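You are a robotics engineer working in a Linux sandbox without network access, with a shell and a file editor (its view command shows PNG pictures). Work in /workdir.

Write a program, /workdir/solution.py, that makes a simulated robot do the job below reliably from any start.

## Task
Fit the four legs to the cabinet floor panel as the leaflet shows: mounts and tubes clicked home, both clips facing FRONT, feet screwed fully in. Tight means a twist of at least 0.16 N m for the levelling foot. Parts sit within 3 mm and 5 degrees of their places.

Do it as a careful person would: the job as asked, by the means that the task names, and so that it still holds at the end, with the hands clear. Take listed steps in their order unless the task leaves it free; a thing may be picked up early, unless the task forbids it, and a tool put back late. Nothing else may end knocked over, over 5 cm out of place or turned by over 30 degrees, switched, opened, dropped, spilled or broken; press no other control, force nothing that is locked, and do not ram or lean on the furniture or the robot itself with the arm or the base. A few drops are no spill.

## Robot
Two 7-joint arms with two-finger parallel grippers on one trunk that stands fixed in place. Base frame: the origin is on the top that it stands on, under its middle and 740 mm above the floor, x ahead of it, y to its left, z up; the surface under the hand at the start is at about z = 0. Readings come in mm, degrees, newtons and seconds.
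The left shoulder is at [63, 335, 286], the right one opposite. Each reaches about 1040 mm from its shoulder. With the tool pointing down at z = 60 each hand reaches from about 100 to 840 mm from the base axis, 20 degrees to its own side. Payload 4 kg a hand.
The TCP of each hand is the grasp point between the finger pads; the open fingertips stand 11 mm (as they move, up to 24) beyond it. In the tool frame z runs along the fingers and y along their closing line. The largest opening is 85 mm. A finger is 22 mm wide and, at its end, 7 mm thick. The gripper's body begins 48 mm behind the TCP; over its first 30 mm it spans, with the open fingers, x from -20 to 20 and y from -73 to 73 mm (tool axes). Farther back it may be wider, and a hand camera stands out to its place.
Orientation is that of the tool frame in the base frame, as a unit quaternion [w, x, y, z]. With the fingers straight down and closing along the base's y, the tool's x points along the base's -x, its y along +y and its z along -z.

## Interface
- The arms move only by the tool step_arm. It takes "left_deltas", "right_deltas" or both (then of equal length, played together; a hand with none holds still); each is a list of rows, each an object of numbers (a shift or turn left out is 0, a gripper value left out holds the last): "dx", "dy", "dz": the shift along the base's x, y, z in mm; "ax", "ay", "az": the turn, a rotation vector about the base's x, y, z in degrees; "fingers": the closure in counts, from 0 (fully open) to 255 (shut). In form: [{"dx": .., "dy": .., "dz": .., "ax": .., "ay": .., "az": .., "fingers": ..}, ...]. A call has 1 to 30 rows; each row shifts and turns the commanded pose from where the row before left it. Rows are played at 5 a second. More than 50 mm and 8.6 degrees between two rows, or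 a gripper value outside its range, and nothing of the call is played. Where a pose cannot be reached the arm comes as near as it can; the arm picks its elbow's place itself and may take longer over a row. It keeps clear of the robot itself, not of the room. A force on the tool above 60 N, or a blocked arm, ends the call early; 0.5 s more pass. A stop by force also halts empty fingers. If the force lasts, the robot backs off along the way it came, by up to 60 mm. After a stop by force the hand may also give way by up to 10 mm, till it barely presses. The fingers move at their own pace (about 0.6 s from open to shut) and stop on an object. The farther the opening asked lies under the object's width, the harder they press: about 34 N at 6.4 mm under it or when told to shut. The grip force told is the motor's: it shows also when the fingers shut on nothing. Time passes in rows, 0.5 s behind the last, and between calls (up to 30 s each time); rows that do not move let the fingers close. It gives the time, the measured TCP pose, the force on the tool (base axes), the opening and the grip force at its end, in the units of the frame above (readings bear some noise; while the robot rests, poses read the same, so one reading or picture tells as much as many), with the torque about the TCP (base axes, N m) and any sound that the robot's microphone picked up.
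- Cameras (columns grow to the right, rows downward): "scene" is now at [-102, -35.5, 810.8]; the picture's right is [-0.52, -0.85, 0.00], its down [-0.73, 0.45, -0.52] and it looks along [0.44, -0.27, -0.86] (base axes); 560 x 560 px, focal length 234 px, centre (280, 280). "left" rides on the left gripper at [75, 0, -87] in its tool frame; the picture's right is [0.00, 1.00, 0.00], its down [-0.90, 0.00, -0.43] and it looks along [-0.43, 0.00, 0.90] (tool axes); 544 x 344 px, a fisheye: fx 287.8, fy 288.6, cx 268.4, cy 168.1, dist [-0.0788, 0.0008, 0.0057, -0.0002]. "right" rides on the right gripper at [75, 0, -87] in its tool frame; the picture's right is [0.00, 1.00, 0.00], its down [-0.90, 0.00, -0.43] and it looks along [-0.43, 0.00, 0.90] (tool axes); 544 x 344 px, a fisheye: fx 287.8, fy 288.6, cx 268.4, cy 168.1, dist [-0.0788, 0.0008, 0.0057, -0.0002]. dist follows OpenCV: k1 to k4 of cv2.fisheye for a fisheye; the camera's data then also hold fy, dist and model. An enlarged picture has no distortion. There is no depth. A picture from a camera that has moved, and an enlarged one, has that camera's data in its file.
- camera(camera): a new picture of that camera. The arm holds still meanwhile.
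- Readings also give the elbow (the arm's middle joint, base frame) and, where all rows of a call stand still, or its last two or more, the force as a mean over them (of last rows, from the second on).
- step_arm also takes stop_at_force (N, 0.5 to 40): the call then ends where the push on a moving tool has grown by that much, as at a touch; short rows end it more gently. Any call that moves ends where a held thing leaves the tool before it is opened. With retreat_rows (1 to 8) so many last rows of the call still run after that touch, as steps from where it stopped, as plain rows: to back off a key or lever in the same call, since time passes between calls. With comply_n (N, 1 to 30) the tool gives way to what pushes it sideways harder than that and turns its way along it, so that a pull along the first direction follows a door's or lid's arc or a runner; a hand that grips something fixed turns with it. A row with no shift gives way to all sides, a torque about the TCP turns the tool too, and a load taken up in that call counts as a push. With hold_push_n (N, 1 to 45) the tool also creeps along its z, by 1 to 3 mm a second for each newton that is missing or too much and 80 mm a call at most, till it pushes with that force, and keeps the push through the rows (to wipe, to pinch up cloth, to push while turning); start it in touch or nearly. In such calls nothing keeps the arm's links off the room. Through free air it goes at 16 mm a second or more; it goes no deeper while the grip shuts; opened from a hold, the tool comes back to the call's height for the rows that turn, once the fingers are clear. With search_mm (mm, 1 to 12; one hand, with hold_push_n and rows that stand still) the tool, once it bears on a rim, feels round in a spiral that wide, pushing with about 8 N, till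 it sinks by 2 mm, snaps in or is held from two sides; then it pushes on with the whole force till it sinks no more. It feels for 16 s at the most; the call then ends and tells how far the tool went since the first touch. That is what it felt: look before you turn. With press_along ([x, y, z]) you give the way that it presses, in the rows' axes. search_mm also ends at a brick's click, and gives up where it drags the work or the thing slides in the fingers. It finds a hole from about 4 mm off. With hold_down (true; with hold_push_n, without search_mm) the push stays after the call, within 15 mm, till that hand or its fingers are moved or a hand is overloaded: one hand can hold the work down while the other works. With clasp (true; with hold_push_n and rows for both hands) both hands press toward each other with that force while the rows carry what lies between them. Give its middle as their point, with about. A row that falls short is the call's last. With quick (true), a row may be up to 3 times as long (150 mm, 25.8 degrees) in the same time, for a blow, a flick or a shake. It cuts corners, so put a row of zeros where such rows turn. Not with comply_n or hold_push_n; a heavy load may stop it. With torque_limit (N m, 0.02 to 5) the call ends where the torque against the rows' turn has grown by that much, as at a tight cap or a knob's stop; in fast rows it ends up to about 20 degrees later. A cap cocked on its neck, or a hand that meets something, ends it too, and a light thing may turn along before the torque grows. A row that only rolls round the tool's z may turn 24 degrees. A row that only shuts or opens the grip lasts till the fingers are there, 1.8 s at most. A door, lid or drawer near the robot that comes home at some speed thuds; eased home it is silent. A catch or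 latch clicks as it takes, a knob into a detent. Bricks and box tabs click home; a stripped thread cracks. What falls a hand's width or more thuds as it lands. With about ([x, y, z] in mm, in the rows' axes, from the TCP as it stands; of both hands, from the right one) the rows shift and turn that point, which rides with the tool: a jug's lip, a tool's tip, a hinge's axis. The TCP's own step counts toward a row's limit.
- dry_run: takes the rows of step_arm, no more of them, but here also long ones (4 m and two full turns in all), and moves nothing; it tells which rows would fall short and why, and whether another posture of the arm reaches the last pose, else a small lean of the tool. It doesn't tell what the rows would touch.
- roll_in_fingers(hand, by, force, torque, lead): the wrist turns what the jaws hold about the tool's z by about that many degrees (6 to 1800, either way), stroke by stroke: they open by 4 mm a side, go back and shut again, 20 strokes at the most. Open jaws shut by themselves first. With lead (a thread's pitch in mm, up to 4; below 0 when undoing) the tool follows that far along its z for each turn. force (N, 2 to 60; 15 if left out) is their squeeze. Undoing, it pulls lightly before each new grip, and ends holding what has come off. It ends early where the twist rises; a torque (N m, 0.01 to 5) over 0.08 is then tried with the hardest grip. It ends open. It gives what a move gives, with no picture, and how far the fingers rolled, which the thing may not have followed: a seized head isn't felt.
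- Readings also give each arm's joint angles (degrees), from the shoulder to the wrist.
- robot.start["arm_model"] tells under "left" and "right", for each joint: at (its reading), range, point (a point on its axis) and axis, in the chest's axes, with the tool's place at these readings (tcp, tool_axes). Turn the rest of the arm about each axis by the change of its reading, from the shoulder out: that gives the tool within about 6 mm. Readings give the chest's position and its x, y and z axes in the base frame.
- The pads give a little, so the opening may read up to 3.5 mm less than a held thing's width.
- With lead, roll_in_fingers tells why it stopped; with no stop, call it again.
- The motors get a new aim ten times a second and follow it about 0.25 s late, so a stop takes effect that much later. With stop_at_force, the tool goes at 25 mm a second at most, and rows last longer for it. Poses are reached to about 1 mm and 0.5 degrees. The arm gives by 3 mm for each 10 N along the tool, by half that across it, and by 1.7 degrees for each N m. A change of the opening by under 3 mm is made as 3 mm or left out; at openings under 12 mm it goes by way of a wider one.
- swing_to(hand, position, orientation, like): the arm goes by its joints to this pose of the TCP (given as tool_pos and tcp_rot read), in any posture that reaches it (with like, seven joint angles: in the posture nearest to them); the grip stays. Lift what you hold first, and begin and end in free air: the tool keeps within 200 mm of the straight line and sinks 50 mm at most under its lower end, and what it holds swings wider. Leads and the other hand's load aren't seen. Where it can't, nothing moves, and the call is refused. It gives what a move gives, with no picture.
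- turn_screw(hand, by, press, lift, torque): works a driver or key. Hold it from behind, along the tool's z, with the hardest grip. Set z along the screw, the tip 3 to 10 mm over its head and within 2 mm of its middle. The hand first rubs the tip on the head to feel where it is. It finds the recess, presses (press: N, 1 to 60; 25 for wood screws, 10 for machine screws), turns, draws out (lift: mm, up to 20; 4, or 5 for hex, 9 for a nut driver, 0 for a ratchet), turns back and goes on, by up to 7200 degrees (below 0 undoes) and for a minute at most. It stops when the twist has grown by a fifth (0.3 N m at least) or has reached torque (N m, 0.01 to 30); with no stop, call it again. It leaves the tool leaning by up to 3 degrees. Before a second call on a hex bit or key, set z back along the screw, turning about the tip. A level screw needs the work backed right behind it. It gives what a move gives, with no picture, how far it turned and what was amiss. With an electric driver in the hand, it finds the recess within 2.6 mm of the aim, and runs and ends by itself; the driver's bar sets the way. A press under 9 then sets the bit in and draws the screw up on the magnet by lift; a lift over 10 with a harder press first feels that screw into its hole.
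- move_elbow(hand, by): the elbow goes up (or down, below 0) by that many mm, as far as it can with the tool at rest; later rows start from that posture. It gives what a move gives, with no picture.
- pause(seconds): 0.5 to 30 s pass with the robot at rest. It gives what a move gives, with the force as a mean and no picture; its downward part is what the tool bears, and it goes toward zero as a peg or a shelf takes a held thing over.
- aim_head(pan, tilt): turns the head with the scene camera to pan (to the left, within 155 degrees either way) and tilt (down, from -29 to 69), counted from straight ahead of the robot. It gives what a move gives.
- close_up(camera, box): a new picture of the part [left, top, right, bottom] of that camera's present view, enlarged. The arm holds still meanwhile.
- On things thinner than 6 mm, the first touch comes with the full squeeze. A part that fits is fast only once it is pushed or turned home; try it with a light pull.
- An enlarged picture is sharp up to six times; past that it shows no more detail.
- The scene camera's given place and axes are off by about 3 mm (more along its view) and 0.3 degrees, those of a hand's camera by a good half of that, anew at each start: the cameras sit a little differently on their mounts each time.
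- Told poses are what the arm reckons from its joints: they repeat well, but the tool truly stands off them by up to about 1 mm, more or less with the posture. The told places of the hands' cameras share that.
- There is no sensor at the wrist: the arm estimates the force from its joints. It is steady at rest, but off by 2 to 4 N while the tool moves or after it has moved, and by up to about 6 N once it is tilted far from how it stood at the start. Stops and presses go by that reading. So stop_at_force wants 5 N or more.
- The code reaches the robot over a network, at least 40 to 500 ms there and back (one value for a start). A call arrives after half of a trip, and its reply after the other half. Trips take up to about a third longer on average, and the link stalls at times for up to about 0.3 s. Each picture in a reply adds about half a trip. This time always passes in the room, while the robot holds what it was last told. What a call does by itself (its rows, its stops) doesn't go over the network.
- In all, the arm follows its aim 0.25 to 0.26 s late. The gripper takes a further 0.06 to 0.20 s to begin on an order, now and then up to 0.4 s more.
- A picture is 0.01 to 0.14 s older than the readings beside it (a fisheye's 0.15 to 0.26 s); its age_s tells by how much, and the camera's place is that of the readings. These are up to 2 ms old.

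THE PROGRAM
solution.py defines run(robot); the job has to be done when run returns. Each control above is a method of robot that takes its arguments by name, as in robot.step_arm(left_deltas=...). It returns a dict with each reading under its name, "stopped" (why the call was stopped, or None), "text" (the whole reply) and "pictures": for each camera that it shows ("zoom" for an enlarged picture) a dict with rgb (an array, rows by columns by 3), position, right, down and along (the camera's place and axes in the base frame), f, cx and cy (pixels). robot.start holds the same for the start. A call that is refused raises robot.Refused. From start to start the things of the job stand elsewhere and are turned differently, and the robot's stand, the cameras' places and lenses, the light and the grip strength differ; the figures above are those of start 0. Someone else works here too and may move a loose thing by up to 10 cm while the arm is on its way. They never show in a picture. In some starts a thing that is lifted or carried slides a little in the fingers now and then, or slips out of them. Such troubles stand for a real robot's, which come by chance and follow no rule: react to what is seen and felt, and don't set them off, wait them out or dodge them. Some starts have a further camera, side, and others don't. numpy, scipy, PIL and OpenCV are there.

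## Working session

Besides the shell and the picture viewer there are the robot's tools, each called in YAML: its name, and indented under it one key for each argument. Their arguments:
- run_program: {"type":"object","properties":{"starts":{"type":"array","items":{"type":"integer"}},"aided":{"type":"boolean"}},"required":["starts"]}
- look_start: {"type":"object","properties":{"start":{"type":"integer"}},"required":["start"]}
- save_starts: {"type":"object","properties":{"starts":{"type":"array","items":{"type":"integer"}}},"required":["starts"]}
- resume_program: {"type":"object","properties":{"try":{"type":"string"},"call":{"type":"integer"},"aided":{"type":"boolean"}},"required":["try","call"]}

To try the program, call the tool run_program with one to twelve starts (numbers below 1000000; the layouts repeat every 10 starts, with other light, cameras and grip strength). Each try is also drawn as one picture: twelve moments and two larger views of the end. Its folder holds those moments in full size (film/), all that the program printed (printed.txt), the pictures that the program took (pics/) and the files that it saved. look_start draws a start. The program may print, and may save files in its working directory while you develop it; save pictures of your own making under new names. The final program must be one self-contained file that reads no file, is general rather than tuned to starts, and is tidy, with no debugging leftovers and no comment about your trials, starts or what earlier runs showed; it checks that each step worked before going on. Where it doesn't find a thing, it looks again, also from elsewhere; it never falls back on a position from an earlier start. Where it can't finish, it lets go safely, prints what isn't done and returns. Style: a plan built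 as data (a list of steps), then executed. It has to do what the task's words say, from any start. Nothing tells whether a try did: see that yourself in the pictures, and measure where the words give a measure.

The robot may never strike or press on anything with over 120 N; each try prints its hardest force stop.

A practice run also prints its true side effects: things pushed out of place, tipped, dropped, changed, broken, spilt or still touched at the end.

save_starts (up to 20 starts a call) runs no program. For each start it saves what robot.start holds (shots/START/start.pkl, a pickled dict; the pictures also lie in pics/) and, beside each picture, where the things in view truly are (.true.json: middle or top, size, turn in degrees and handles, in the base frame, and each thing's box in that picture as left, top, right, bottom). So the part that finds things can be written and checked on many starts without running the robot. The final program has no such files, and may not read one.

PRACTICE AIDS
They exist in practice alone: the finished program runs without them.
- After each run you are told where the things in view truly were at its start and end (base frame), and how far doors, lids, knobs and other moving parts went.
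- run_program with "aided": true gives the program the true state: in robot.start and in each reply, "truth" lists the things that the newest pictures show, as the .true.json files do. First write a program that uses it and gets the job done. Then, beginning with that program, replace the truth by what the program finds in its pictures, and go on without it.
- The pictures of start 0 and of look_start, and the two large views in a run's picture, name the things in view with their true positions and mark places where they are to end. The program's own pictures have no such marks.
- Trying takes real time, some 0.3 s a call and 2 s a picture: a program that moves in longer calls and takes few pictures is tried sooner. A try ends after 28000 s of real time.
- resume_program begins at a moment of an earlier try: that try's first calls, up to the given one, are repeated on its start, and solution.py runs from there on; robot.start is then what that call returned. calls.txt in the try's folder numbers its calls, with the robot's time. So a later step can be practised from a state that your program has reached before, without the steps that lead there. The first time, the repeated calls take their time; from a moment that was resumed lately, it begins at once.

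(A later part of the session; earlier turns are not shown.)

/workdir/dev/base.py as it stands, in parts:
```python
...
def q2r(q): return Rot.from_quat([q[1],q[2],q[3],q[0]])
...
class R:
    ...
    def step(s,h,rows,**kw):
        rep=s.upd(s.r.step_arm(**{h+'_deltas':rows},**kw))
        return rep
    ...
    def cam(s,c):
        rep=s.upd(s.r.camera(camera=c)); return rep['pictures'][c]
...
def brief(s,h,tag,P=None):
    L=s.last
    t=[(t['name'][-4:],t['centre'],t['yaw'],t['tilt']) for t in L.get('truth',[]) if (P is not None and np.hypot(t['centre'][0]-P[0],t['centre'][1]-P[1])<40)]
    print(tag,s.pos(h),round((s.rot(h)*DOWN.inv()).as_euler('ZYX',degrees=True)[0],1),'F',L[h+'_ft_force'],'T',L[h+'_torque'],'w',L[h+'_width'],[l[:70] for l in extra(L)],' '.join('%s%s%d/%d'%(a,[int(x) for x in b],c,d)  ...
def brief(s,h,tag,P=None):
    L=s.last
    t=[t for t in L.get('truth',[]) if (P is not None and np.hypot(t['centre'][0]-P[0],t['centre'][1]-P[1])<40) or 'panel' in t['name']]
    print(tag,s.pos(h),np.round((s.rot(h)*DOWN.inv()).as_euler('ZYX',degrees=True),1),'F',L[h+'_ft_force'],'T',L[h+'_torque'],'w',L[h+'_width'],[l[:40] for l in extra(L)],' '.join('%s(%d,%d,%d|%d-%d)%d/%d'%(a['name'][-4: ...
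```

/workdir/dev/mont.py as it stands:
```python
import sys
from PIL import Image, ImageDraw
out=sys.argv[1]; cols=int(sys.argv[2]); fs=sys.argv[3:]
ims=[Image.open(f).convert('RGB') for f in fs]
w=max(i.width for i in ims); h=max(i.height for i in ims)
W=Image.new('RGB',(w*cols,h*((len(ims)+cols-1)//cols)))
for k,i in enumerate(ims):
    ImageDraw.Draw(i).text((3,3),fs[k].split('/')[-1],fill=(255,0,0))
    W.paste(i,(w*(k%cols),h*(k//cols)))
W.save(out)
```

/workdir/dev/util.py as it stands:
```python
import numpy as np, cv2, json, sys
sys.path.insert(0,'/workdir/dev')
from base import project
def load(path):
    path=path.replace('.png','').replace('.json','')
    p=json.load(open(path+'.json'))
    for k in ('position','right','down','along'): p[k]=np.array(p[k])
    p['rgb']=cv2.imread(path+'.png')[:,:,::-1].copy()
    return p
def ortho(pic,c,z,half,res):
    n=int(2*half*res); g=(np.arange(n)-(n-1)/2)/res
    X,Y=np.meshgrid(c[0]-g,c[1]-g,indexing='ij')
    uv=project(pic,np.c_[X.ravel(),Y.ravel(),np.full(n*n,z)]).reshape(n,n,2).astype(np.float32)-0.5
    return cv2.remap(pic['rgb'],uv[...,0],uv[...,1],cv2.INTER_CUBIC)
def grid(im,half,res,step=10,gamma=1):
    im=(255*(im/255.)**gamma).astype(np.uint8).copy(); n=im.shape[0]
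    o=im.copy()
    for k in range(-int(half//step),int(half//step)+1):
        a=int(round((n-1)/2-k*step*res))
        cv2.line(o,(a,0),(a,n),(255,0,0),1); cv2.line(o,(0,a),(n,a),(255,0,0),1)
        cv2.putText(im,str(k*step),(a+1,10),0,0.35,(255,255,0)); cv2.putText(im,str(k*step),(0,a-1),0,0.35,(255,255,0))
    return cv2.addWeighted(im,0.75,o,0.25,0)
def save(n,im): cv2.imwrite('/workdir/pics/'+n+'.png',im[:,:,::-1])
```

resume_program:
  try: "runs/005_start2"
  call: 14
  aided: true

```text
start 2: the program ran to its end; ended at 86 s after 56 calls; force stops 1, the hardest at 64 N; side effects: cl socket is still touched; cl leg is still touched; cl leg is still touched; picture: runs/011_start2/film.png
truly, at the start (base frame, mm): toe kick clip middle [474.0, 140.0, 14.0], turned -79.0 degrees; toe kick clip middle [538.0, 238.0, 14.0], turned -77.0 degrees; leg mount middle [376.0, 174.0, 28.0], turned -2.0 degrees; leg tube middle [456.0, -325.0, 55.0], turned -96.0 degrees; levelling foot middle [589.0, -360.0, 22.0], turned 108.0 degrees; leg mount middle [379.0, 254.0, 28.0], turned -2.0 degrees; leg tube middle [377.0, -316.0, 55.0], turned -96.0 degrees; levelling foot middle [368.0, -396.0, 30.0], turned -96.0 degrees; leg mount middle [262.0, 178.0, 28.0], turned -2.0 degrees; leg tube middle [297.0, -308.0, 55.0], turned -96.0 degrees; levelling foot middle [289.0, -387.0, 30.0], turned -96.0 degrees; leg mount middle [265.0, 258.0, 28.0], turned -2.0 degrees; leg tube middle [218.0, -300.0, 55.0], turned -96.0 degrees; levelling foot middle [209.0, -379.0, 30.0], turned -96.0 degrees; leaflet middle [642.0, -33.0, 133.0], turned -91.0 degrees; cabinet floor panel middle [370.0, -80.0, 10.0], turned -90.0 degrees
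truly, at the end (base frame, mm): toe kick clip middle [474.0, 140.0, 14.0], turned -79.0 degrees; toe kick clip middle [538.0, 238.0, 14.0], turned -77.0 degrees; leg mount middle [295.0, 16.0, 29.0], turned 90.0 degrees; leg tube middle [440.0, -272.0, 55.0], turned -90.0 degrees; levelling foot middle [589.0, -360.0, 22.0], turned 108.0 degrees; leg mount middle [379.0, 254.0, 28.0], turned -2.0 degrees; leg tube middle [351.0, -262.0, 61.0], turned -91.0 degrees; levelling foot middle [359.0, -352.0, 30.0], turned -105.0 degrees; leg mount middle [262.0, 178.0, 28.0], turned -2.0 degrees; leg tube middle [267.0, -260.0, 64.0], turned -92.0 degrees; levelling foot middle [279.0, -353.0, 30.0], turned -90.0 degrees; leg mount middle [265.0, 258.0, 28.0], turned -2.0 degrees; leg tube middle [199.0, -273.0, 55.0], turned -90.0 degrees; levelling foot middle [200.0, -353.0, 30.0], turned -90.0 degrees; drilled block middle [319.0, -313.0, 15.0], turned -90.0 degrees; cabinet floor panel middle [370.0, -79.0, 10.0], turned -90.0 degrees
[-0.24, 0.13, 0.19] w 41.5 ['stops so far: 1, the hardest at 64 N'] ount(295,15,30|9-51)90/2 anel(370,-80,10|0-19)-90/0
tilt [295.2  13.7  51. ] [89.9 -2.6  0.2] F [-0.6, -0.9, 2.8] T [-0.45, 0.1, 0.15] w 41.5 ['stops so far: 1, the hardest at 64 N'] ount(295,15,31|9-53)90/3 anel(370,-79,10|0-19)-90/0
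tilt [295.1  13.2  51.3] [89.8 -3.3 -0.1] F [-0.6, -2.2, 5.5] T [-0.51, 0.0, 0.18] w 41.5 ['stops so far: 1, the hardest at 64 N'] ount(295,15,31|9-54)90/3 anel(370,-79,10|0-19)-90/0
tilt [295.1  12.7  51.4] [89.8 -4.1 -0.1] F [-0.4, -2.7, 6.1] T [-0.42, 0.01, 0.18] w 41.5 ['stops so far: 1, the hardest at 64 N'] ount(295,15,31|9-54)90/4 anel(370,-79,10|0-19)-90/0
tilt [295.2  12.3  51.7] [89.7 -4.9  0. ] F [-0.9, -3.4, 5.8] T [-0.43, 0.09, 0.19] w 41.5 ['stops so far: 1, the hardest at 64 N'] ount(295,15,31|8-55)89/4 anel(370,-79,10|0-19)-90/0
tilt [295.2  12.2  51.8] [89.6 -6.2  0. ] F [0.5, -3.2, 6.0] T [-0.57, 0.2, 0.14] w 41.5 ['stops so far: 1, the hardest at 64 N'] ount(295,15,32|8-55)89/5 anel(370,-79,10|0-19)-90/0
tilt [295.   11.9  51.8] [90.  -6.9 -0.1] F [0.5, -3.9, 5.3] T [-0.47, 0.24, 0.13] w 41.5 ['stops so far: 1, the hardest at 64 N'] ount(295,15,32|8-55)90/5 anel(370,-79,10|0-19)-90/0
back [295.   15.8  50.5] [90.  -0.3  0.2] F [-0.3, 2.6, 5.1] T [0.09, 0.0, 0.04] w 41.5 ['stops so far: 1, the hardest at 64 N'] ount(295,16,30|9-52)90/2 anel(370,-79,10|0-19)-90/0
hold [295.   15.8  50.4] [90.  -0.4  0.2] F [-0.3, 2.7, 6.0] T [0.09, 0.01, 0.04] w 41.5 ['stops so far: 1, the hardest at 64 N'] ount(295,16,30|9-52)90/2 anel(370,-79,10|0-19)-90/0
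hold [295.   15.7  49.4] [90.  -0.5  0.2] F [-1.1, 2.6, 7.5] T [0.24, -0.08, 0.04] w 41.5 ['stops so far: 1, the hardest at 64 N'] ount(295,16,29|8-51)90/2 anel(370,-79,10|0-19)-90/0
hold [295.1  15.6  49.2] [90.  -0.6  0.1] F [-1.8, 3.5, 11.8] T [0.27, -0.1, 0.06] w 41.5 ['stops so far: 1, the hardest at 64 N'] ount(295,16,29|8-50)90/2 anel(370,-79,10|0-19)-90/0
hold [295.2  15.5  49.1] [90.  -0.6  0.1] F [-2.2, 4.2, 14.4] T [0.26, -0.09, 0.07] w 41.5 ['stops so far: 1, the hardest at 64 N'] ount(295,16,29|8-50)90/1 anel(370,-79,10|0-19)-90/0
hold [295.3  15.2  48.9] [90.  -0.4  0.2] F [-2.5, 4.6, 17.0] T [0.27, -0.05, 0.06] w 41.5 ['stops so far: 1, the hardest at 64 N'] ount(295,16,29|8-50)90/1 anel(370,-79,10|0-19)-90/0
hold [295.4  15.2  48.9] [90.  -0.2  0.1] F [-1.6, 5.2, 20.7] T [0.24, -0.06, 0.04] w 41.5 ['stops so far: 1, the hardest at 64 N'] ount(295,16,29|9-49)90/1 anel(370,-79,10|0-19)-90/0
```

```bash
cd /workdir; cut -c1-250 runs/011_start2/printed.txt; python3 dev/mont.py pics/m.png 3 $(ls runs/011_start2/pics/*zoom*.png | tail -6)
```

```text
hold [295.   14.6  49.6] [89.8  0.2 -0. ] F [-1.3, 0.8, 7.0] T [0.02, 0.02, 0.22] w 41.5 ['stops so far: 1, the hardest at 64 N'] ount(295,15,29|9-49)90/0 anel(370,-80,10|0-19)-90/0
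hold [295.2  14.4  49.6] [89.8  0.2 -0. ] F [-1.5, 1.2, 9.3] T [0.03, 0.05, 0.22] w 41.5 ['stops so far: 1, the hardest at 64 N'] ount(295,15,29|9-49)90/0 anel(370,-80,10|0-19)-90/0
hold [295.3  14.3  49.5] [89.8  0.2 -0. ] F [-1.8, 2.1, 11.6] T [0.03, 0.06, 0.22] w 41.5 ['stops so far: 1, the hardest at 64 N'] ount(295,15,29|9-49)90/0 anel(370,-80,10|0-19)-90/0
hold [295.3  14.3  49.5] [89.8  0.2 -0. ] F [-0.8, 2.4, 13.8] T [0.05, 0.06, 0.2] w 41.5 ['stops so far: 1, the hardest at 64 N'] ount(295,15,29|9-49)90/0 anel(370,-80,10|0-19)-90/0
hold [295.3  14.3  49.4] [89.8  0.2 -0. ] F [-1.3, 3.2, 18.1] T [0.08, 0.09, 0.22] w 41.5 ['stops so far: 1, the hardest at 64 N'] ount(295,15,29|9-49)90/0 anel(370,-80,10|0-19)-90/0
hold [295.3  14.3  49.4] [90.   0.2  0. ] F [-1.7, 3.7, 20.5] T [0.09, 0.09, 0.22] w 41.5 ['stops so far: 1, the hardest at 64 N'] ount(295,15,29|9-49)90/0 anel(370,-80,10|0-19)-90/0
hold [294.8  14.6  49.7] [89.8  0.2 -0. ] F [-0.8, 0.9, 0.8] T [-0.15, 0.01, 0.25] w 41.5 ['stops so far: 1, the hardest at 64 N'] ount(295,15,29|9-49)90/0 anel(370,-80,10|0-19)-90/0
pull [294.6  14.6  51.5] [89.8  0.2 -0. ] F [0.3, 1.6, 0.8] T [-0.22, 0.19, 0.2] w 41.5 ['stops so far: 1, the hardest at 64 N'] ount(295,15,31|11-51)90/0 anel(370,-80,10|0-19)-90/0
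pull [294.8  14.7  52.8] [89.8  0.2 -0. ] F [0.5, 0.4, 1.4] T [-0.05, 0.19, 0.16] w 41.5 ['stops so far: 1, the hardest at 64 N'] ount(295,15,33|12-53)90/0 anel(370,-80,10|0-19)-90/0
pull [294.8  14.6  54. ] [89.8  0.2 -0. ] F [-0.3, 0.8, 0.9] T [-0.17, 0.07, 0.14] w 41.5 ['stops so far: 1, the hardest at 64 N'] ount(295,15,34|14-54)90/0 anel(370,-80,10|0-19)-90/0
pull [294.9  14.6  55.5] [89.8  0.2 -0. ] F [-0.3, 0.9, 0.6] T [-0.15, 0.11, 0.13] w 41.5 ['stops so far: 1, the hardest at 64 N'] ount(295,15,36|15-56)90/0 anel(370,-80,10|0-19)-90/0
pull [294.7  14.8  57. ] [89.8  0.2 -0. ] F [-0.4, 0.8, -0.1] T [-0.12, 0.13, 0.14] w 41.5 ['stops so far: 1, the hardest at 64 N'] ount(295,15,37|17-57)90/0 anel(370,-80,10|0-19)-90/0
pull [294.8  14.8  58.9] [89.8  0.   0. ] F [0.2, 1.5, 0.2] T [-0.22, 0.17, 0.15] w 41.5 ['stops so far: 1, the hardest at 64 N'] ount(295,15,39|19-59)90/0 anel(370,-80,10|0-19)-90/0
pull [294.7  14.9  59.8] [89.8  0.   0. ] F [-0.1, 2.8, 1.2] T [-0.38, 0.18, 0.16] w 41.5 ['stops so far: 1, the hardest at 64 N'] ount(295,15,40|19-60)90/0 anel(370,-80,10|0-19)-90/0
pull [294.6  14.9  61.6] [89.8  0.   0. ] F [-0.4, 1.9, 1.3] T [-0.21, 0.09, 0.15] w 41.5 ['stops so far: 1, the hardest at 64 N'] ount(295,15,41|21-62)90/0 anel(370,-80,10|0-19)-90/0
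hold [294.6  14.7  56.1] [90.   0.1 -0.1] F [0.3, -0.1, 1.0] T [-0.04, 0.1, 0.17] w 41.5 ['stops so far: 1, the hardest at 64 N'] ount(295,15,36|16-56)90/0 anel(370,-80,10|0-19)-90/0
hold [294.8  14.8  49.6] [89.8  0.2 -0. ] F [-1.0, 1.7, 6.2] T [-0.16, 0.11, 0.16] w 41.5 ['stops so far: 1, the hardest at 64 N'] ount(295,15,29|9-49)90/0 anel(370,-80,10|0-19)-90/0
hold [295.   14.6  49.5] [89.8  0.2 -0. ] F [-1.7, 2.5, 10.9] T [-0.13, 0.12, 0.16] w 41.5 ['stops so far: 1, the hardest at 64 N'] ount(295,15,29|9-49)90/0 anel(370,-80,10|0-19)-90/0
hold [295.2  14.3  49.5] [89.8  0.2 -0. ] F [-2.1, 3.4, 13.4] T [-0.12, 0.13, 0.15] w 41.5 ['stops so far: 1, the hardest at 64 N'] ount(295,15,29|9-49)90/0 anel(370,-80,10|0-19)-90/0
hold [295.2  14.3  49.4] [89.8  0.2 -0. ] F [-1.2, 4.1, 17.3] T [-0.11, 0.16, 0.16] w 41.5 ['stops so far: 1, the hardest at 64 N'] ount(295,15,29|9-49)90/0 anel(370,-80,10|0-19)-90/0
hold [295.3  14.3  49.4] [89.8  0.2 -0. ] F [-1.9, 3.0, 19.7] T [-0.09, 0.2, 0.17] w 41.5 ['stops so far: 1, the hardest at 64 N'] ount(295,15,29|9-49)90/0 anel(370,-80,10|0-19)-90/0
hold [294.8  14.9  49.7] [89.8  0.2 -0. ] F [-0.5, 0.7, 1.3] T [-0.14, 0.1, 0.14] w 41.5 ['stops so far: 1, the hardest at 64 N'] ount(295,15,29|9-49)90/0 anel(370,-80,10|0-19)-90/0
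tilt [294.8  14.3  50.1] [89.8 -0.7 -0.2] F [-0.6, 0.5, 1.9] T [-0.29, 0.2, 0.12] w 41.5 ['stops so far: 1, the hardest at 64 N'] ount(295,15,30|9-51)90/1 anel(370,-80,10|0-19)-90/0
tilt [294.9  14.2  50.2] [89.8 -1.5  0. ] F [-0.4, -1.9, 0.8] T [-0.24, 0.13, 0.19] w 41.5 ['stops so far: 1, the hardest at 64 N'] ount(295,15,30|9-51)90/2 anel(370,-80,10|0-19)-90/0
tilt [295.2  13.7  51. ] [89.9 -2.6  0.2] F [-0.6, -0.9, 2.8] T [-0.45, 0.1, 0.15] w 41.5 ['stops so far: 1, the hardest at 64 N'] ount(295,15,31|9-53)90/3 anel(370,-79,10|0-19)-90/0
tilt [295.1  13.2  51.3] [89.8 -3.3 -0.1] F [-0.6, -2.2, 5.5] T [-0.51, 0.0, 0.18] w 41.5 ['stops so far: 1, the hardest at 64 N'] ount(295,15,31|9-54)90/3 anel(370,-79,10|0-19)-90/0
tilt [295.1  12.7  51.4] [89.8 -4.1 -0.1] F [-0.4, -2.7, 6.1] T [-0.42, 0.01, 0.18] w 41.5 ['stops so far: 1, the hardest at 64 N'] ount(295,15,31|9-54)90/4 anel(370,-79,10|0-19)-90/0
tilt [295.2  12.3  51.7] [89.7 -4.9  0. ] F [-0.9, -3.4, 5.8] T [-0.43, 0.09, 0.19] w 41.5 ['stops so far: 1, the hardest at 64 N'] ount(295,15,31|8-55)89/4 anel(370,-79,10|0-19)-90/0
tilt [295.2  12.2  51.8] [89.6 -6.2  0. ] F [0.5, -3.2, 6.0] T [-0.57, 0.2, 0.14] w 41.5 ['stops so far: 1, the hardest at 64 N'] ount(295,15,32|8-55)89/5 anel(370,-79,10|0-19)-90/0
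tilt [295.   11.9  51.8] [90.  -6.9 -0.1] F [0.5, -3.9, 5.3] T [-0.47, 0.24, 0.13] w 41.5 ['stops so far: 1, the hardest at 64 N'] ount(295,15,32|8-55)90/5 anel(370,-79,10|0-19)-90/0
back [295.   15.8  50.5] [90.  -0.3  0.2] F [-0.3, 2.6, 5.1] T [0.09, 0.0, 0.04] w 41.5 ['stops so far: 1, the hardest at 64 N'] ount(295,16,30|9-52)90/2 anel(370,-79,10|0-19)-90/0
hold [295.   15.8  50.4] [90.  -0.4  0.2] F [-0.3, 2.7, 6.0] T [0.09, 0.01, 0.04] w 41.5 ['stops so far: 1, the hardest at 64 N'] ount(295,16,30|9-52)90/2 anel(370,-79,10|0-19)-90/0
hold [295.   15.7  49.4] [90.  -0.5  0.2] F [-1.1, 2.6, 7.5] T [0.24, -0.08, 0.04] w 41.5 ['stops so far: 1, the hardest at 64 N'] ount(295,16,29|8-51)90/2 anel(370,-79,10|0-19)-90/0
hold [295.1  15.6  49.2] [90.  -0.6  0.1] F [-1.8, 3.5, 11.8] T [0.27, -0.1, 0.06] w 41.5 ['stops so far: 1, the hardest at 64 N'] ount(295,16,29|8-50)90/2 anel(370,-79,10|0-19)-90/0
hold [295.2  15.5  49.1] [90.  -0.6  0.1] F [-2.2, 4.2, 14.4] T [0.26, -0.09, 0.07] w 41.5 ['stops so far: 1, the hardest at 64 N'] ount(295,16,29|8-50)90/1 anel(370,-79,10|0-19)-90/0
hold [295.3  15.2  48.9] [90.  -0.4  0.2] F [-2.5, 4.6, 17.0] T [0.27, -0.05, 0.06] w 41.5 ['stops so far: 1, the hardest at 64 N'] ount(295,16,29|8-50)90/1 anel(370,-79,10|0-19)-90/0
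hold [295.4  15.2  48.9] [90.  -0.2  0.1] F [-1.6, 5.2, 20.7] T [0.24, -0.06, 0.04] w 41.5 ['stops so far: 1, the hardest at 64 N'] ount(295,16,29|9-49)90/1 anel(370,-79,10|0-19)-90/0
```

View /workdir/pics/m.png

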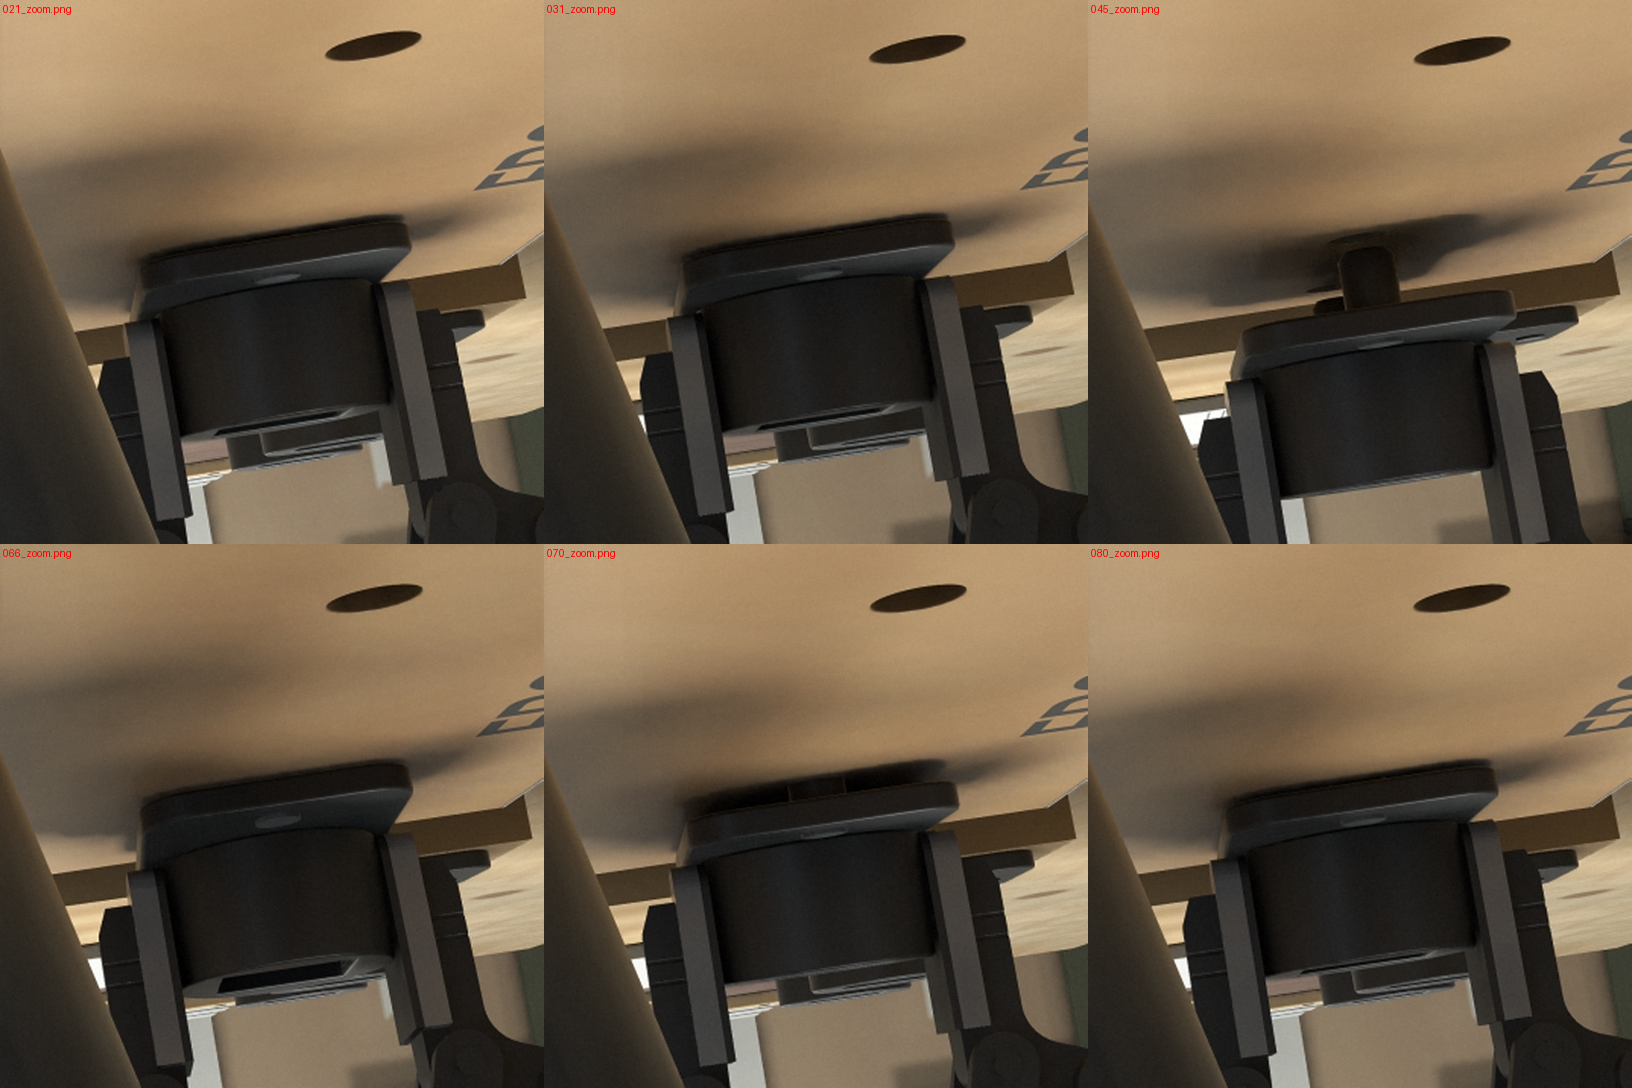

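```bash
cd /workdir; cat dev/base.py > solution.py; cat >> solution.py <<'EOF'
def run(robot):
    s=R(robot); h='left'
    P=[295,15]
    s.cam('scene')
    def heard(w): return w in s.last['text']
    def press():
        for f in (18,22,25,28,31,35,40,45):
            s.step(h,[{}]*5,hold_push_n=f); brief(s,h,'hold',P)
            if heard('snap'): break
        s.step(h,[{}]*4,hold_push_n=2); brief(s,h,'hold',P)
    press()
    for k in range(5):
        s.step(h,[{'dz':2},{},{},{}]); brief(s,h,'pull',P)
        if heard('pop'): break
    s.step(h,[{}]*8,hold_push_n=8)
    press()
    for k in range(6):
        s.step(h,[{'ax':1},{},{},{}]); brief(s,h,'tiltx',P)
        if heard('pop'): break
    s.step(h,[{'ax':-1}]*(k+1)+[{}]*3); brief(s,h,'back',P)
    press()
    for k in range(6):
        s.step(h,[{'ay':1},{},{},{}]); brief(s,h,'tilty',P)
        if heard('pop'): break
    s.step(h,[{'ay':-1}]*(k+1)+[{}]*3); brief(s,h,'back',P)
    press()
    for k in range(6):
        s.step(h,[{'az':-1},{},{},{}]); brief(s,h,'twist',P)
        if heard('pop'): break
EOF
```

```text
(no output)
```

resume_program:
  try: "runs/005_start2"
  call: 14
  aided: true

```text
start 2: the program ran to its end; ended at 106 s after 56 calls; force stops 0; side effects: cl socket is still touched; picture: runs/012_start2/film.png
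truly, at the start (base frame, mm): toe kick clip middle [474.0, 140.0, 14.0], turned -79.0 degrees; toe kick clip middle [538.0, 238.0, 14.0], turned -77.0 degrees; leg mount middle [376.0, 174.0, 28.0], turned -2.0 degrees; leg tube middle [456.0, -325.0, 55.0], turned -96.0 degrees; levelling foot middle [589.0, -360.0, 22.0], turned 108.0 degrees; leg mount middle [379.0, 254.0, 28.0], turned -2.0 degrees; leg tube middle [377.0, -316.0, 55.0], turned -96.0 degrees; levelling foot middle [368.0, -396.0, 30.0], turned -96.0 degrees; leg mount middle [262.0, 178.0, 28.0], turned -2.0 degrees; leg tube middle [297.0, -308.0, 55.0], turned -96.0 degrees; levelling foot middle [289.0, -387.0, 30.0], turned -96.0 degrees; leg mount middle [265.0, 258.0, 28.0], turned -2.0 degrees; leg tube middle [218.0, -300.0, 55.0], turned -96.0 degrees; levelling foot middle [209.0, -379.0, 30.0], turned -96.0 degrees; leaflet middle [642.0, -33.0, 133.0], turned -91.0 degrees; cabinet floor panel middle [370.0, -80.0, 10.0], turned -90.0 degrees
truly, at the end (base frame, mm): toe kick clip middle [474.0, 140.0, 14.0], turned -79.0 degrees; toe kick clip middle [538.0, 238.0, 14.0], turned -77.0 degrees; leg mount middle [295.0, 16.0, 28.0], turned 89.0 degrees; leg tube middle [456.0, -325.0, 55.0], turned -96.0 degrees; levelling foot middle [589.0, -360.0, 22.0], turned 108.0 degrees; leg mount middle [379.0, 254.0, 28.0], turned -2.0 degrees; leg tube middle [377.0, -316.0, 55.0], turned -96.0 degrees; levelling foot middle [368.0, -396.0, 30.0], turned -96.0 degrees; leg mount middle [262.0, 178.0, 28.0], turned -2.0 degrees; leg tube middle [297.0, -308.0, 55.0], turned -96.0 degrees; levelling foot middle [289.0, -387.0, 30.0], turned -96.0 degrees; leg mount middle [265.0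, 258.0, 28.0], turned -2.0 degrees; leg tube middle [218.0, -300.0, 55.0], turned -96.0 degrees; levelling foot middle [209.0, -379.0, 30.0], turned -96.0 degrees; cabinet floor panel middle [370.0, -79.0, 10.0], turned -90.0 degrees; drilled board middle [320.0, 216.0, 10.0], turned -92.0 degrees
370,-79,10|0-19)-90/0
tilty [295.3  15.2  47.3] [89.8  0.3  1.1] F [-0.3, -0.2, -0.4] T [0.21, -1.18, 0.2] w 41.5 [] ount(295,16,28|8-49)90/0 anel(370,-79,10|0-19)-90/0
tilty [295.8  15.2  48. ] [89.8  0.4  3.5] F [0.2, 0.3, 1.1] T [0.27, -1.27, 0.19] w 42.4 [] ount(295,16,28|8-49)90/0 anel(370,-79,10|0-19)-90/0
tilty [296.   15.2  48.1] [89.8  0.3  4.8] F [-0.6, 1.0, 3.2] T [0.05, -1.26, 0.2] w 42.8 [] ount(295,16,28|8-48)90/0 anel(370,-79,10|0-19)-90/0
tilty [296.2  15.2  48.4] [89.7  0.3  5.8] F [-0.8, 1.4, 3.7] T [-0.07, -1.21, 0.16] w 43.2 [] ount(295,16,28|8-48)90/0 anel(370,-79,10|0-19)-90/0
back [295.4  15.2  47.5] [89.8  0.5  2.4] F [3.3, -0.3, 1.5] T [0.05, 0.4, 0.24] w 42.0 [] ount(295,16,28|8-48)90/0 anel(370,-79,10|0-19)-90/0
hold [295.3  15.1  47.4] [89.8  0.5  2.1] F [0.1, 3.3, 17.6] T [0.17, 0.35, 0.25] w 42.0 [] ount(295,16,28|8-48)90/0 anel(370,-79,10|0-19)-90/0
hold [295.3  15.1  47.3] [89.8  0.5  1.9] F [-0.7, 4.6, 22.6] T [0.18, 0.32, 0.28] w 42.0 [] ount(295,16,28|8-48)90/0 anel(370,-79,10|0-19)-90/0
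hold [295.3  15.1  47.3] [89.8  0.5  1.9] F [-1.2, 5.1, 24.5] T [0.19, 0.27, 0.29] w 42.0 [] ount(295,16,28|8-48)90/0 anel(370,-79,10|0-19)-90/0
hold [295.3  15.   47.3] [89.8  0.5  1.8] F [-1.5, 5.6, 27.0] T [0.21, 0.23, 0.28] w 42.0 [] ount(295,16,28|8-48)90/0 anel(370,-79,10|0-19)-90/0
hold [295.3  15.   47.2] [89.8  0.5  1.8] F [-2.4, 6.7, 31.5] T [0.22, 0.2, 0.31] w 42.0 [] ount(295,16,28|8-48)90/0 anel(370,-79,10|0-19)-90/0
hold [295.4  14.9  47.2] [89.8  0.5  1.6] F [-2.7, 7.1, 33.7] T [0.24, 0.16, 0.33] w 42.0 [] ount(295,16,28|8-48)90/0 anel(370,-79,10|0-19)-90/0
hold [295.4  14.8  46.9] [89.8  0.5  1.5] F [-3.4, 8.0, 38.1] T [0.24, 0.13, 0.31] w 42.0 [] ount(295,16,28|8-48)90/0 anel(370,-79,10|0-19)-90/0
hold [295.5  15.   46.7] [89.8  0.5  1.3] F [-4.7, 9.4, 44.8] T [0.28, 0.04, 0.32] w 41.5 [] ount(295,16,28|8-48)90/0 anel(370,-79,10|0-19)-90/0
hold [295.4  14.9  46.8] [89.8  0.6  1.4] F [-1.3, 0.6, 2.8] T [0.14, -0.95, 0.34] w 41.5 [] ount(295,16,28|8-48)90/0 anel(370,-79,10|0-19)-90/0
twist [295.5  15.3  46.9] [89.2  0.2  1. ] F [3.5, -0.5, 3.4] T [0.16, 0.24, 0.74] w 41.5 [] ount(295,16,28|8-48)89/0 anel(370,-79,10|0-19)-90/0
twist [295.5  15.3  46.9] [88.9  0.1  0.9] F [0.6, -0.8, 3.7] T [0.27, 0.09, 1.01] w 41.5 [] ount(295,16,28|8-48)89/0 anel(370,-79,10|0-19)-90/0
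twist [295.3  15.4  46.9] [87.2  0.4  0.6] F [-0.6, 1.2, 0.9] T [-0.04, 0.18, 0.99] w 41.5 ['heard: pop'] ount(295,16,28|8-48)89/0 anel(370,-79,10|0-19)-90/0
```

```bash
cd /workdir; cut -c1-250 runs/012_start2/printed.txt
```

```text
hold [295.2  14.5  49.5] [89.8  0.2 -0. ] F [-2.4, 1.3, 16.3] T [0.05, 0.15, 0.25] w 41.5 [] ount(295,15,29|9-49)90/0 anel(370,-80,10|0-19)-90/0
hold [295.5  14.4  49.3] [89.8  0.3 -0. ] F [-2.2, 1.9, 20.7] T [0.16, 0.1, 0.25] w 41.5 [] ount(295,15,29|9-49)90/0 anel(370,-80,10|0-19)-90/0
hold [295.5  14.4  49.2] [90.   0.4 -0.1] F [-2.8, 2.5, 23.0] T [0.13, 0.09, 0.29] w 41.5 [] ount(295,15,29|9-49)90/0 anel(370,-80,10|0-19)-90/0
hold [295.1  14.8  48.3] [89.9  0.3 -0. ] F [-5.6, 5.9, 28.0] T [0.04, -0.09, 0.25] w 41.5 ['heard: snap'] ount(295,15,28|8-48)90/0 anel(370,-80,10|0-19)-90/0
hold [295.1  14.8  48.3] [89.9  0.3 -0. ] F [-1.4, 0.5, -0.6] T [-0.17, -0.21, 0.25] w 41.5 [] ount(295,15,28|8-48)90/0 anel(370,-80,10|0-19)-90/0
pull [295.   15.1  49.2] [89.8  0.2 -0. ] F [-1.4, -0.1, -5.1] T [0.03, -0.27, 0.18] w 41.5 [] ount(295,15,29|9-49)90/0 anel(370,-79,10|0-20)-90/0
pull [295.3  15.2  51. ] [89.8 -0.1  0.2] F [-0.9, 1.5, -5.5] T [0.03, -0.01, 0.17] w 41.5 [] ount(295,16,31|10-51)90/0 anel(370,-79,11|0-22)-90/1
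pull [294.8  15.   52.9] [89.8 -0.2  0.3] F [0.2, 1.5, -5.6] T [0.04, 0.22, 0.08] w 41.5 [] ount(295,16,33|12-53)90/1 anel(370,-79,12|0-25)-90/1
pull [294.8  15.   54.9] [89.8 -0.2  0.4] F [0.7, 1.0, -7.7] T [0.09, 0.32, 0.07] w 41.5 [] ount(295,16,35|14-55)90/1 anel(369,-79,14|0-27)-90/1
pull [294.6  14.9  56.3] [90.  -0.2  0.4] F [0.4, 0.2, -6.0] T [0.17, 0.32, 0.17] w 41.5 [] ount(294,16,36|15-57)90/1 anel(369,-79,14|0-29)-90/1
hold [294.4  15.6  48.3] [89.8  0.6 -0.1] F [-4.8, 6.4, 18.0] T [-0.26, -0.06, 0.19] w 41.5 [] ount(294,16,28|8-48)90/0 anel(369,-79,10|0-19)-90/0
hold [294.5  15.5  48.3] [89.8  0.5 -0. ] F [-5.2, 7.0, 20.4] T [-0.23, -0.03, 0.18] w 41.5 [] ount(294,16,28|8-48)90/0 anel(369,-79,10|0-19)-90/0
hold [294.5  15.4  48.3] [89.8  0.5 -0. ] F [-5.8, 7.8, 25.1] T [-0.17, 0.01, 0.18] w 41.5 [] ount(295,16,28|8-48)90/0 anel(369,-79,10|0-19)-90/0
hold [294.5  15.4  48.3] [89.8  0.5 -0. ] F [-6.0, 8.1, 27.2] T [-0.15, 0.02, 0.19] w 41.5 [] ount(295,16,28|8-48)90/0 anel(370,-79,10|0-19)-90/0
hold [294.6  15.3  48.3] [89.8  0.3 -0. ] F [-6.5, 8.7, 29.6] T [-0.13, 0.02, 0.19] w 41.5 [] ount(295,16,28|8-48)90/0 anel(370,-79,10|0-19)-90/0
hold [294.6  14.7  46.8] [89.8  0.4 -0.1] F [-5.6, 9.3, 30.6] T [-0.16, 0.19, 0.17] w 41.5 [] ount(295,16,28|8-48)90/0 anel(370,-79,10|0-19)-90/0
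hold [294.7  14.6  46.7] [89.8  0.4 -0.1] F [-6.7, 11.2, 38.0] T [-0.12, 0.22, 0.16] w 41.5 [] ount(295,16,28|8-48)90/0 anel(370,-79,10|0-19)-90/0
hold [294.7  14.6  46.6] [89.8  0.4 -0.1] F [-7.6, 12.5, 44.9] T [-0.07, 0.23, 0.16] w 41.5 [] ount(295,15,28|8-48)90/0 anel(370,-80,10|0-19)-90/0
hold [294.7  14.6  46.7] [89.8  0.4 -0.1] F [-2.0, 1.2, 1.7] T [-0.34, 0.03, 0.17] w 41.5 [] ount(295,15,28|8-48)90/0 anel(370,-80,10|0-19)-90/0
tiltx [294.8  14.5  46.7] [89.8 -0.  -0.2] F [-1.5, 0.7, 1.3] T [-0.67, 0.14, 0.13] w 41.5 [] ount(295,16,28|8-48)90/0 anel(370,-79,10|0-19)-90/0
tiltx [295.3  14.7  46.8] [89.7 -1.   0. ] F [-0.1, 1.1, 1.0] T [-0.74, -0.08, 0.2] w 41.5 [] ount(295,16,28|8-48)90/0 anel(370,-79,10|0-19)-90/0
tiltx [295.   14.4  46.9] [89.8 -1.9 -0.1] F [1.1, -1.5, 1.0] T [-0.68, 0.03, 0.19] w 41.5 [] ount(295,16,28|8-48)90/0 anel(370,-79,10|0-19)-90/0
tiltx [295.1  14.   46.9] [89.9 -2.8  0. ] F [1.1, -1.7, 1.0] T [-0.67, 0.13, 0.22] w 41.5 [] ount(295,16,28|8-48)90/0 anel(370,-79,10|0-19)-90/0
tiltx [295.1  13.6  47. ] [89.9 -4.   0.1] F [1.3, -0.8, 1.6] T [-0.76, 0.12, 0.26] w 41.5 [] ount(295,16,28|8-48)90/0 anel(370,-79,10|0-19)-90/0
tiltx [295.4  13.3  47.2] [89.9 -4.8  0.1] F [0.7, -1.1, 1.1] T [-0.88, -0.04, 0.21] w 41.5 [] ount(295,16,28|8-48)90/0 anel(370,-79,10|0-19)-90/0
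back [295.1  15.1  47.4] [89.8 -0.2  0. ] F [0.1, -1.3, 5.5] T [0.2, -0.06, 0.17] w 41.5 [] ount(295,16,28|8-48)90/0 anel(370,-79,10|0-19)-90/0
hold [295.2  15.2  47.4] [89.8 -0.2  0. ] F [-1.6, 1.4, 17.5] T [0.17, 0.03, 0.2] w 41.5 [] ount(295,16,28|8-48)90/0 anel(370,-79,10|0-19)-90/0
hold [295.2  15.2  47.4] [89.8  0.   0. ] F [-2.4, 2.4, 21.8] T [0.16, 0.05, 0.18] w 41.5 [] ount(295,16,28|8-48)90/0 anel(370,-79,10|0-19)-90/0
hold [295.2  15.2  47.4] [89.8  0.   0. ] F [-2.7, 3.0, 24.3] T [0.15, 0.05, 0.17] w 41.5 [] ount(295,16,28|8-48)90/0 anel(370,-79,10|0-19)-90/0
hold [295.2  15.3  47.4] [89.8  0.2 -0. ] F [-3.0, 3.6, 26.6] T [0.12, 0.08, 0.18] w 41.5 [] ount(295,16,28|8-48)90/0 anel(370,-79,10|0-19)-90/0
hold [295.3  15.3  47.3] [89.8  0.2 -0. ] F [-3.2, 4.3, 29.0] T [0.09, 0.11, 0.17] w 41.5 [] ount(295,16,28|8-48)90/0 anel(370,-79,10|0-19)-90/0
hold [295.3  15.2  46.9] [89.8  0.3 -0. ] F [-3.3, 5.9, 33.3] T [0.0, 0.19, 0.15] w 41.5 [] ount(295,16,28|8-48)90/0 anel(370,-79,10|0-19)-90/0
hold [295.3  15.2  46.7] [89.8  0.3 -0. ] F [-4.2, 7.0, 39.8] T [0.06, 0.22, 0.16] w 41.5 [] ount(295,16,28|8-48)90/0 anel(370,-79,10|0-19)-90/0
hold [295.4  15.1  46.6] [89.8  0.3 -0. ] F [-3.4, 7.5, 44.2] T [0.13, 0.25, 0.13] w 41.5 [] ount(295,16,28|8-48)90/0 anel(370,-79,10|0-19)-90/0
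hold [295.1  15.3  46.7] [89.8  0.3 -0. ] F [2.3, -1.0, 0.8] T [-0.17, -0.03, 0.16] w 41.5 [] ount(295,16,28|8-48)90/0 anel(370,-79,10|0-19)-90/0
tilty [295.   15.2  46.8] [89.9  0.2  0.3] F [0.5, 0.1, -3.4] T [-0.05, -0.35, 0.34] w 41.5 [] ount(295,16,28|8-48)90/0 anel(370,-79,10|0-19)-90/0
tilty [295.2  15.3  46.8] [89.8  0.2  0.5] F [0.9, -0.3, -0.6] T [0.19, -0.87, 0.26] w 41.5 [] ount(295,16,28|8-48)90/0 anel(370,-79,10|0-19)-90/0
tilty [295.3  15.2  47.3] [89.8  0.3  1.1] F [-0.3, -0.2, -0.4] T [0.21, -1.18, 0.2] w 41.5 [] ount(295,16,28|8-49)90/0 anel(370,-79,10|0-19)-90/0
tilty [295.8  15.2  48. ] [89.8  0.4  3.5] F [0.2, 0.3, 1.1] T [0.27, -1.27, 0.19] w 42.4 [] ount(295,16,28|8-49)90/0 anel(370,-79,10|0-19)-90/0
tilty [296.   15.2  48.1] [89.8  0.3  4.8] F [-0.6, 1.0, 3.2] T [0.05, -1.26, 0.2] w 42.8 [] ount(295,16,28|8-48)90/0 anel(370,-79,10|0-19)-90/0
tilty [296.2  15.2  48.4] [89.7  0.3  5.8] F [-0.8, 1.4, 3.7] T [-0.07, -1.21, 0.16] w 43.2 [] ount(295,16,28|8-48)90/0 anel(370,-79,10|0-19)-90/0
back [295.4  15.2  47.5] [89.8  0.5  2.4] F [3.3, -0.3, 1.5] T [0.05, 0.4, 0.24] w 42.0 [] ount(295,16,28|8-48)90/0 anel(370,-79,10|0-19)-90/0
hold [295.3  15.1  47.4] [89.8  0.5  2.1] F [0.1, 3.3, 17.6] T [0.17, 0.35, 0.25] w 42.0 [] ount(295,16,28|8-48)90/0 anel(370,-79,10|0-19)-90/0
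hold [295.3  15.1  47.3] [89.8  0.5  1.9] F [-0.7, 4.6, 22.6] T [0.18, 0.32, 0.28] w 42.0 [] ount(295,16,28|8-48)90/0 anel(370,-79,10|0-19)-90/0
hold [295.3  15.1  47.3] [89.8  0.5  1.9] F [-1.2, 5.1, 24.5] T [0.19, 0.27, 0.29] w 42.0 [] ount(295,16,28|8-48)90/0 anel(370,-79,10|0-19)-90/0
hold [295.3  15.   47.3] [89.8  0.5  1.8] F [-1.5, 5.6, 27.0] T [0.21, 0.23, 0.28] w 42.0 [] ount(295,16,28|8-48)90/0 anel(370,-79,10|0-19)-90/0
hold [295.3  15.   47.2] [89.8  0.5  1.8] F [-2.4, 6.7, 31.5] T [0.22, 0.2, 0.31] w 42.0 [] ount(295,16,28|8-48)90/0 anel(370,-79,10|0-19)-90/0
hold [295.4  14.9  47.2] [89.8  0.5  1.6] F [-2.7, 7.1, 33.7] T [0.24, 0.16, 0.33] w 42.0 [] ount(295,16,28|8-48)90/0 anel(370,-79,10|0-19)-90/0
hold [295.4  14.8  46.9] [89.8  0.5  1.5] F [-3.4, 8.0, 38.1] T [0.24, 0.13, 0.31] w 42.0 [] ount(295,16,28|8-48)90/0 anel(370,-79,10|0-19)-90/0
hold [295.5  15.   46.7] [89.8  0.5  1.3] F [-4.7, 9.4, 44.8] T [0.28, 0.04, 0.32] w 41.5 [] ount(295,16,28|8-48)90/0 anel(370,-79,10|0-19)-90/0
hold [295.4  14.9  46.8] [89.8  0.6  1.4] F [-1.3, 0.6, 2.8] T [0.14, -0.95, 0.34] w 41.5 [] ount(295,16,28|8-48)90/0 anel(370,-79,10|0-19)-90/0
twist [295.5  15.3  46.9] [89.2  0.2  1. ] F [3.5, -0.5, 3.4] T [0.16, 0.24, 0.74] w 41.5 [] ount(295,16,28|8-48)89/0 anel(370,-79,10|0-19)-90/0
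twist [295.5  15.3  46.9] [88.9  0.1  0.9] F [0.6, -0.8, 3.7] T [0.27, 0.09, 1.01] w 41.5 [] ount(295,16,28|8-48)89/0 anel(370,-79,10|0-19)-90/0
twist [295.3  15.4  46.9] [87.2  0.4  0.6] F [-0.6, 1.2, 0.9] T [-0.04, 0.18, 0.99] w 41.5 ['heard: pop'] ount(295,16,28|8-48)89/0 anel(370,-79,10|0-19)-90/0
```

```bash
cd /workdir/dev; cat > t2.py <<'EOF'
from util import *
from base import q2r
import pickle
np.set_printoptions(suppress=True,precision=2,linewidth=200)
ims=[];crops=[]
for s in range(10):
    st=pickle.load(open(f'../shots/{s}/start.pkl','rb'))
    for h in ('left','right'):
        p=st['pictures'][h]; R=q2r(st[h+'_tcp_rot']).as_matrix()
        print(s,h,R.T@(p['position']-st[h+'_tool_pos']),R.T@p['along']*57.3,R.T@p['right']*57.3,p['f'],p['cx'],p['cy'],st[h+'_width'])
    crops.append(cv2.resize(st['pictures']['left']['rgb'][195:255,140:200],None,fx=5,fy=5,interpolation=cv2.INTER_NEAREST))
    sc=st['pictures']['scene']
    ims.append(grid(ortho(sc,(300,-250),19,600,0.33),600,0.33,100))
save('m',np.vstack([np.hstack(ims[:5]),np.hstack(ims[5:])]))
save('m2',np.vstack([np.hstack(crops[:5]),np.hstack(crops[5:])]))
EOF
python3 t2.py
```

```text
0 left [ 74.6  -0.3 -86.9] [-24.72  -0.02  51.7 ] [-0.07 57.3  -0.02] 287.8 268.4 168.1 85.1
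0 right [ 73.7   0.9 -87.3] [-24.74   0.04  51.69] [-0.06 57.3  -0.07] 287.8 268.4 168.1 85.1
1 left [ 74.9  -0.7 -86.8] [-24.63   0.02  51.74] [-0.03 57.3  -0.03] 287.8 268.4 168.1 85.0
1 right [ 73.75   0.57 -87.41] [-24.68   0.02  51.71] [-0.07 57.3  -0.06] 287.8 268.4 168.1 85.0
2 left [ 75.7   -0.12 -86.5 ] [-24.67   0.05  51.71] [-0.06 57.3  -0.07] 287.8 268.4 168.1 85.2
2 right [ 74.6   -0.95 -87.4 ] [-24.67   0.01  51.72] [-0.06 57.3  -0.03] 287.8 268.4 168.1 85.2
3 left [ 74.9   0.5 -86.8] [-24.67  -0.01  51.72] [-0.07 57.3  -0.02] 287.8 268.4 168.1 85.1
3 right [ 76.6   0.1 -87.8] [-24.66  -0.04  51.72] [-0.07 57.3   0.01] 287.8 268.4 168.1 85.1
4 left [ 74.43   0.03 -87.05] [-24.62   0.06  51.74] [-0.03 57.3  -0.07] 287.8 268.4 168.1 85.1
4 right [ 75.2   1.  -87.5] [-24.68   0.02  51.71] [-0.07 57.3  -0.06] 287.8 268.4 168.1 85.1
5 left [ 74.8   0.6 -86.9] [-24.59   0.03  51.75] [-0.07 57.3  -0.06] 287.8 268.4 168.1 85.2
5 right [ 75.9   0.9 -87.5] [-24.58   0.01  51.76] [-0.09 57.3  -0.05] 287.8 268.4 168.1 85.2
6 left [ 75.6    0.52 -86.9 ] [-24.6   -0.2   51.75] [-0.07 57.3   0.19] 287.8 268.4 168.1 85.1
6 right [ 75.6  -1.5 -87.6] [-24.57  -0.14  51.76] [-0.02 57.3   0.15] 287.8 268.4 168.1 85.1
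7 left [ 75.1   -0.27 -87.  ] [-24.68   0.07  51.71] [-0.01 57.3  -0.09] 287.8 268.4 168.1 85.2
7 right [ 73.9   -0.05 -87.7 ] [-24.59   0.05  51.75] [-0.04 57.3  -0.08] 287.8 268.4 168.1 85.2
8 left [ 75.5  -0.2 -87. ] [-24.59   0.05  51.76] [ 0.09 57.3  -0.02] 287.8 268.4 168.1 85.2
8 right [ 73.52  -1.05 -87.85] [-24.54   0.04  51.79] [ 0.11 57.3   0.01] 287.8 268.4 168.1 85.2
9 left [ 74.8   0.9 -86.7] [-24.59   0.04  51.76] [ 0.1 57.3  0. ] 287.8 268.4 168.1 85.0
9 right [ 76.5  -0.4 -87.7] [-24.57   0.01  51.76] [ 0.08 57.3   0.03] 287.8 268.4 168.1 85.0
```

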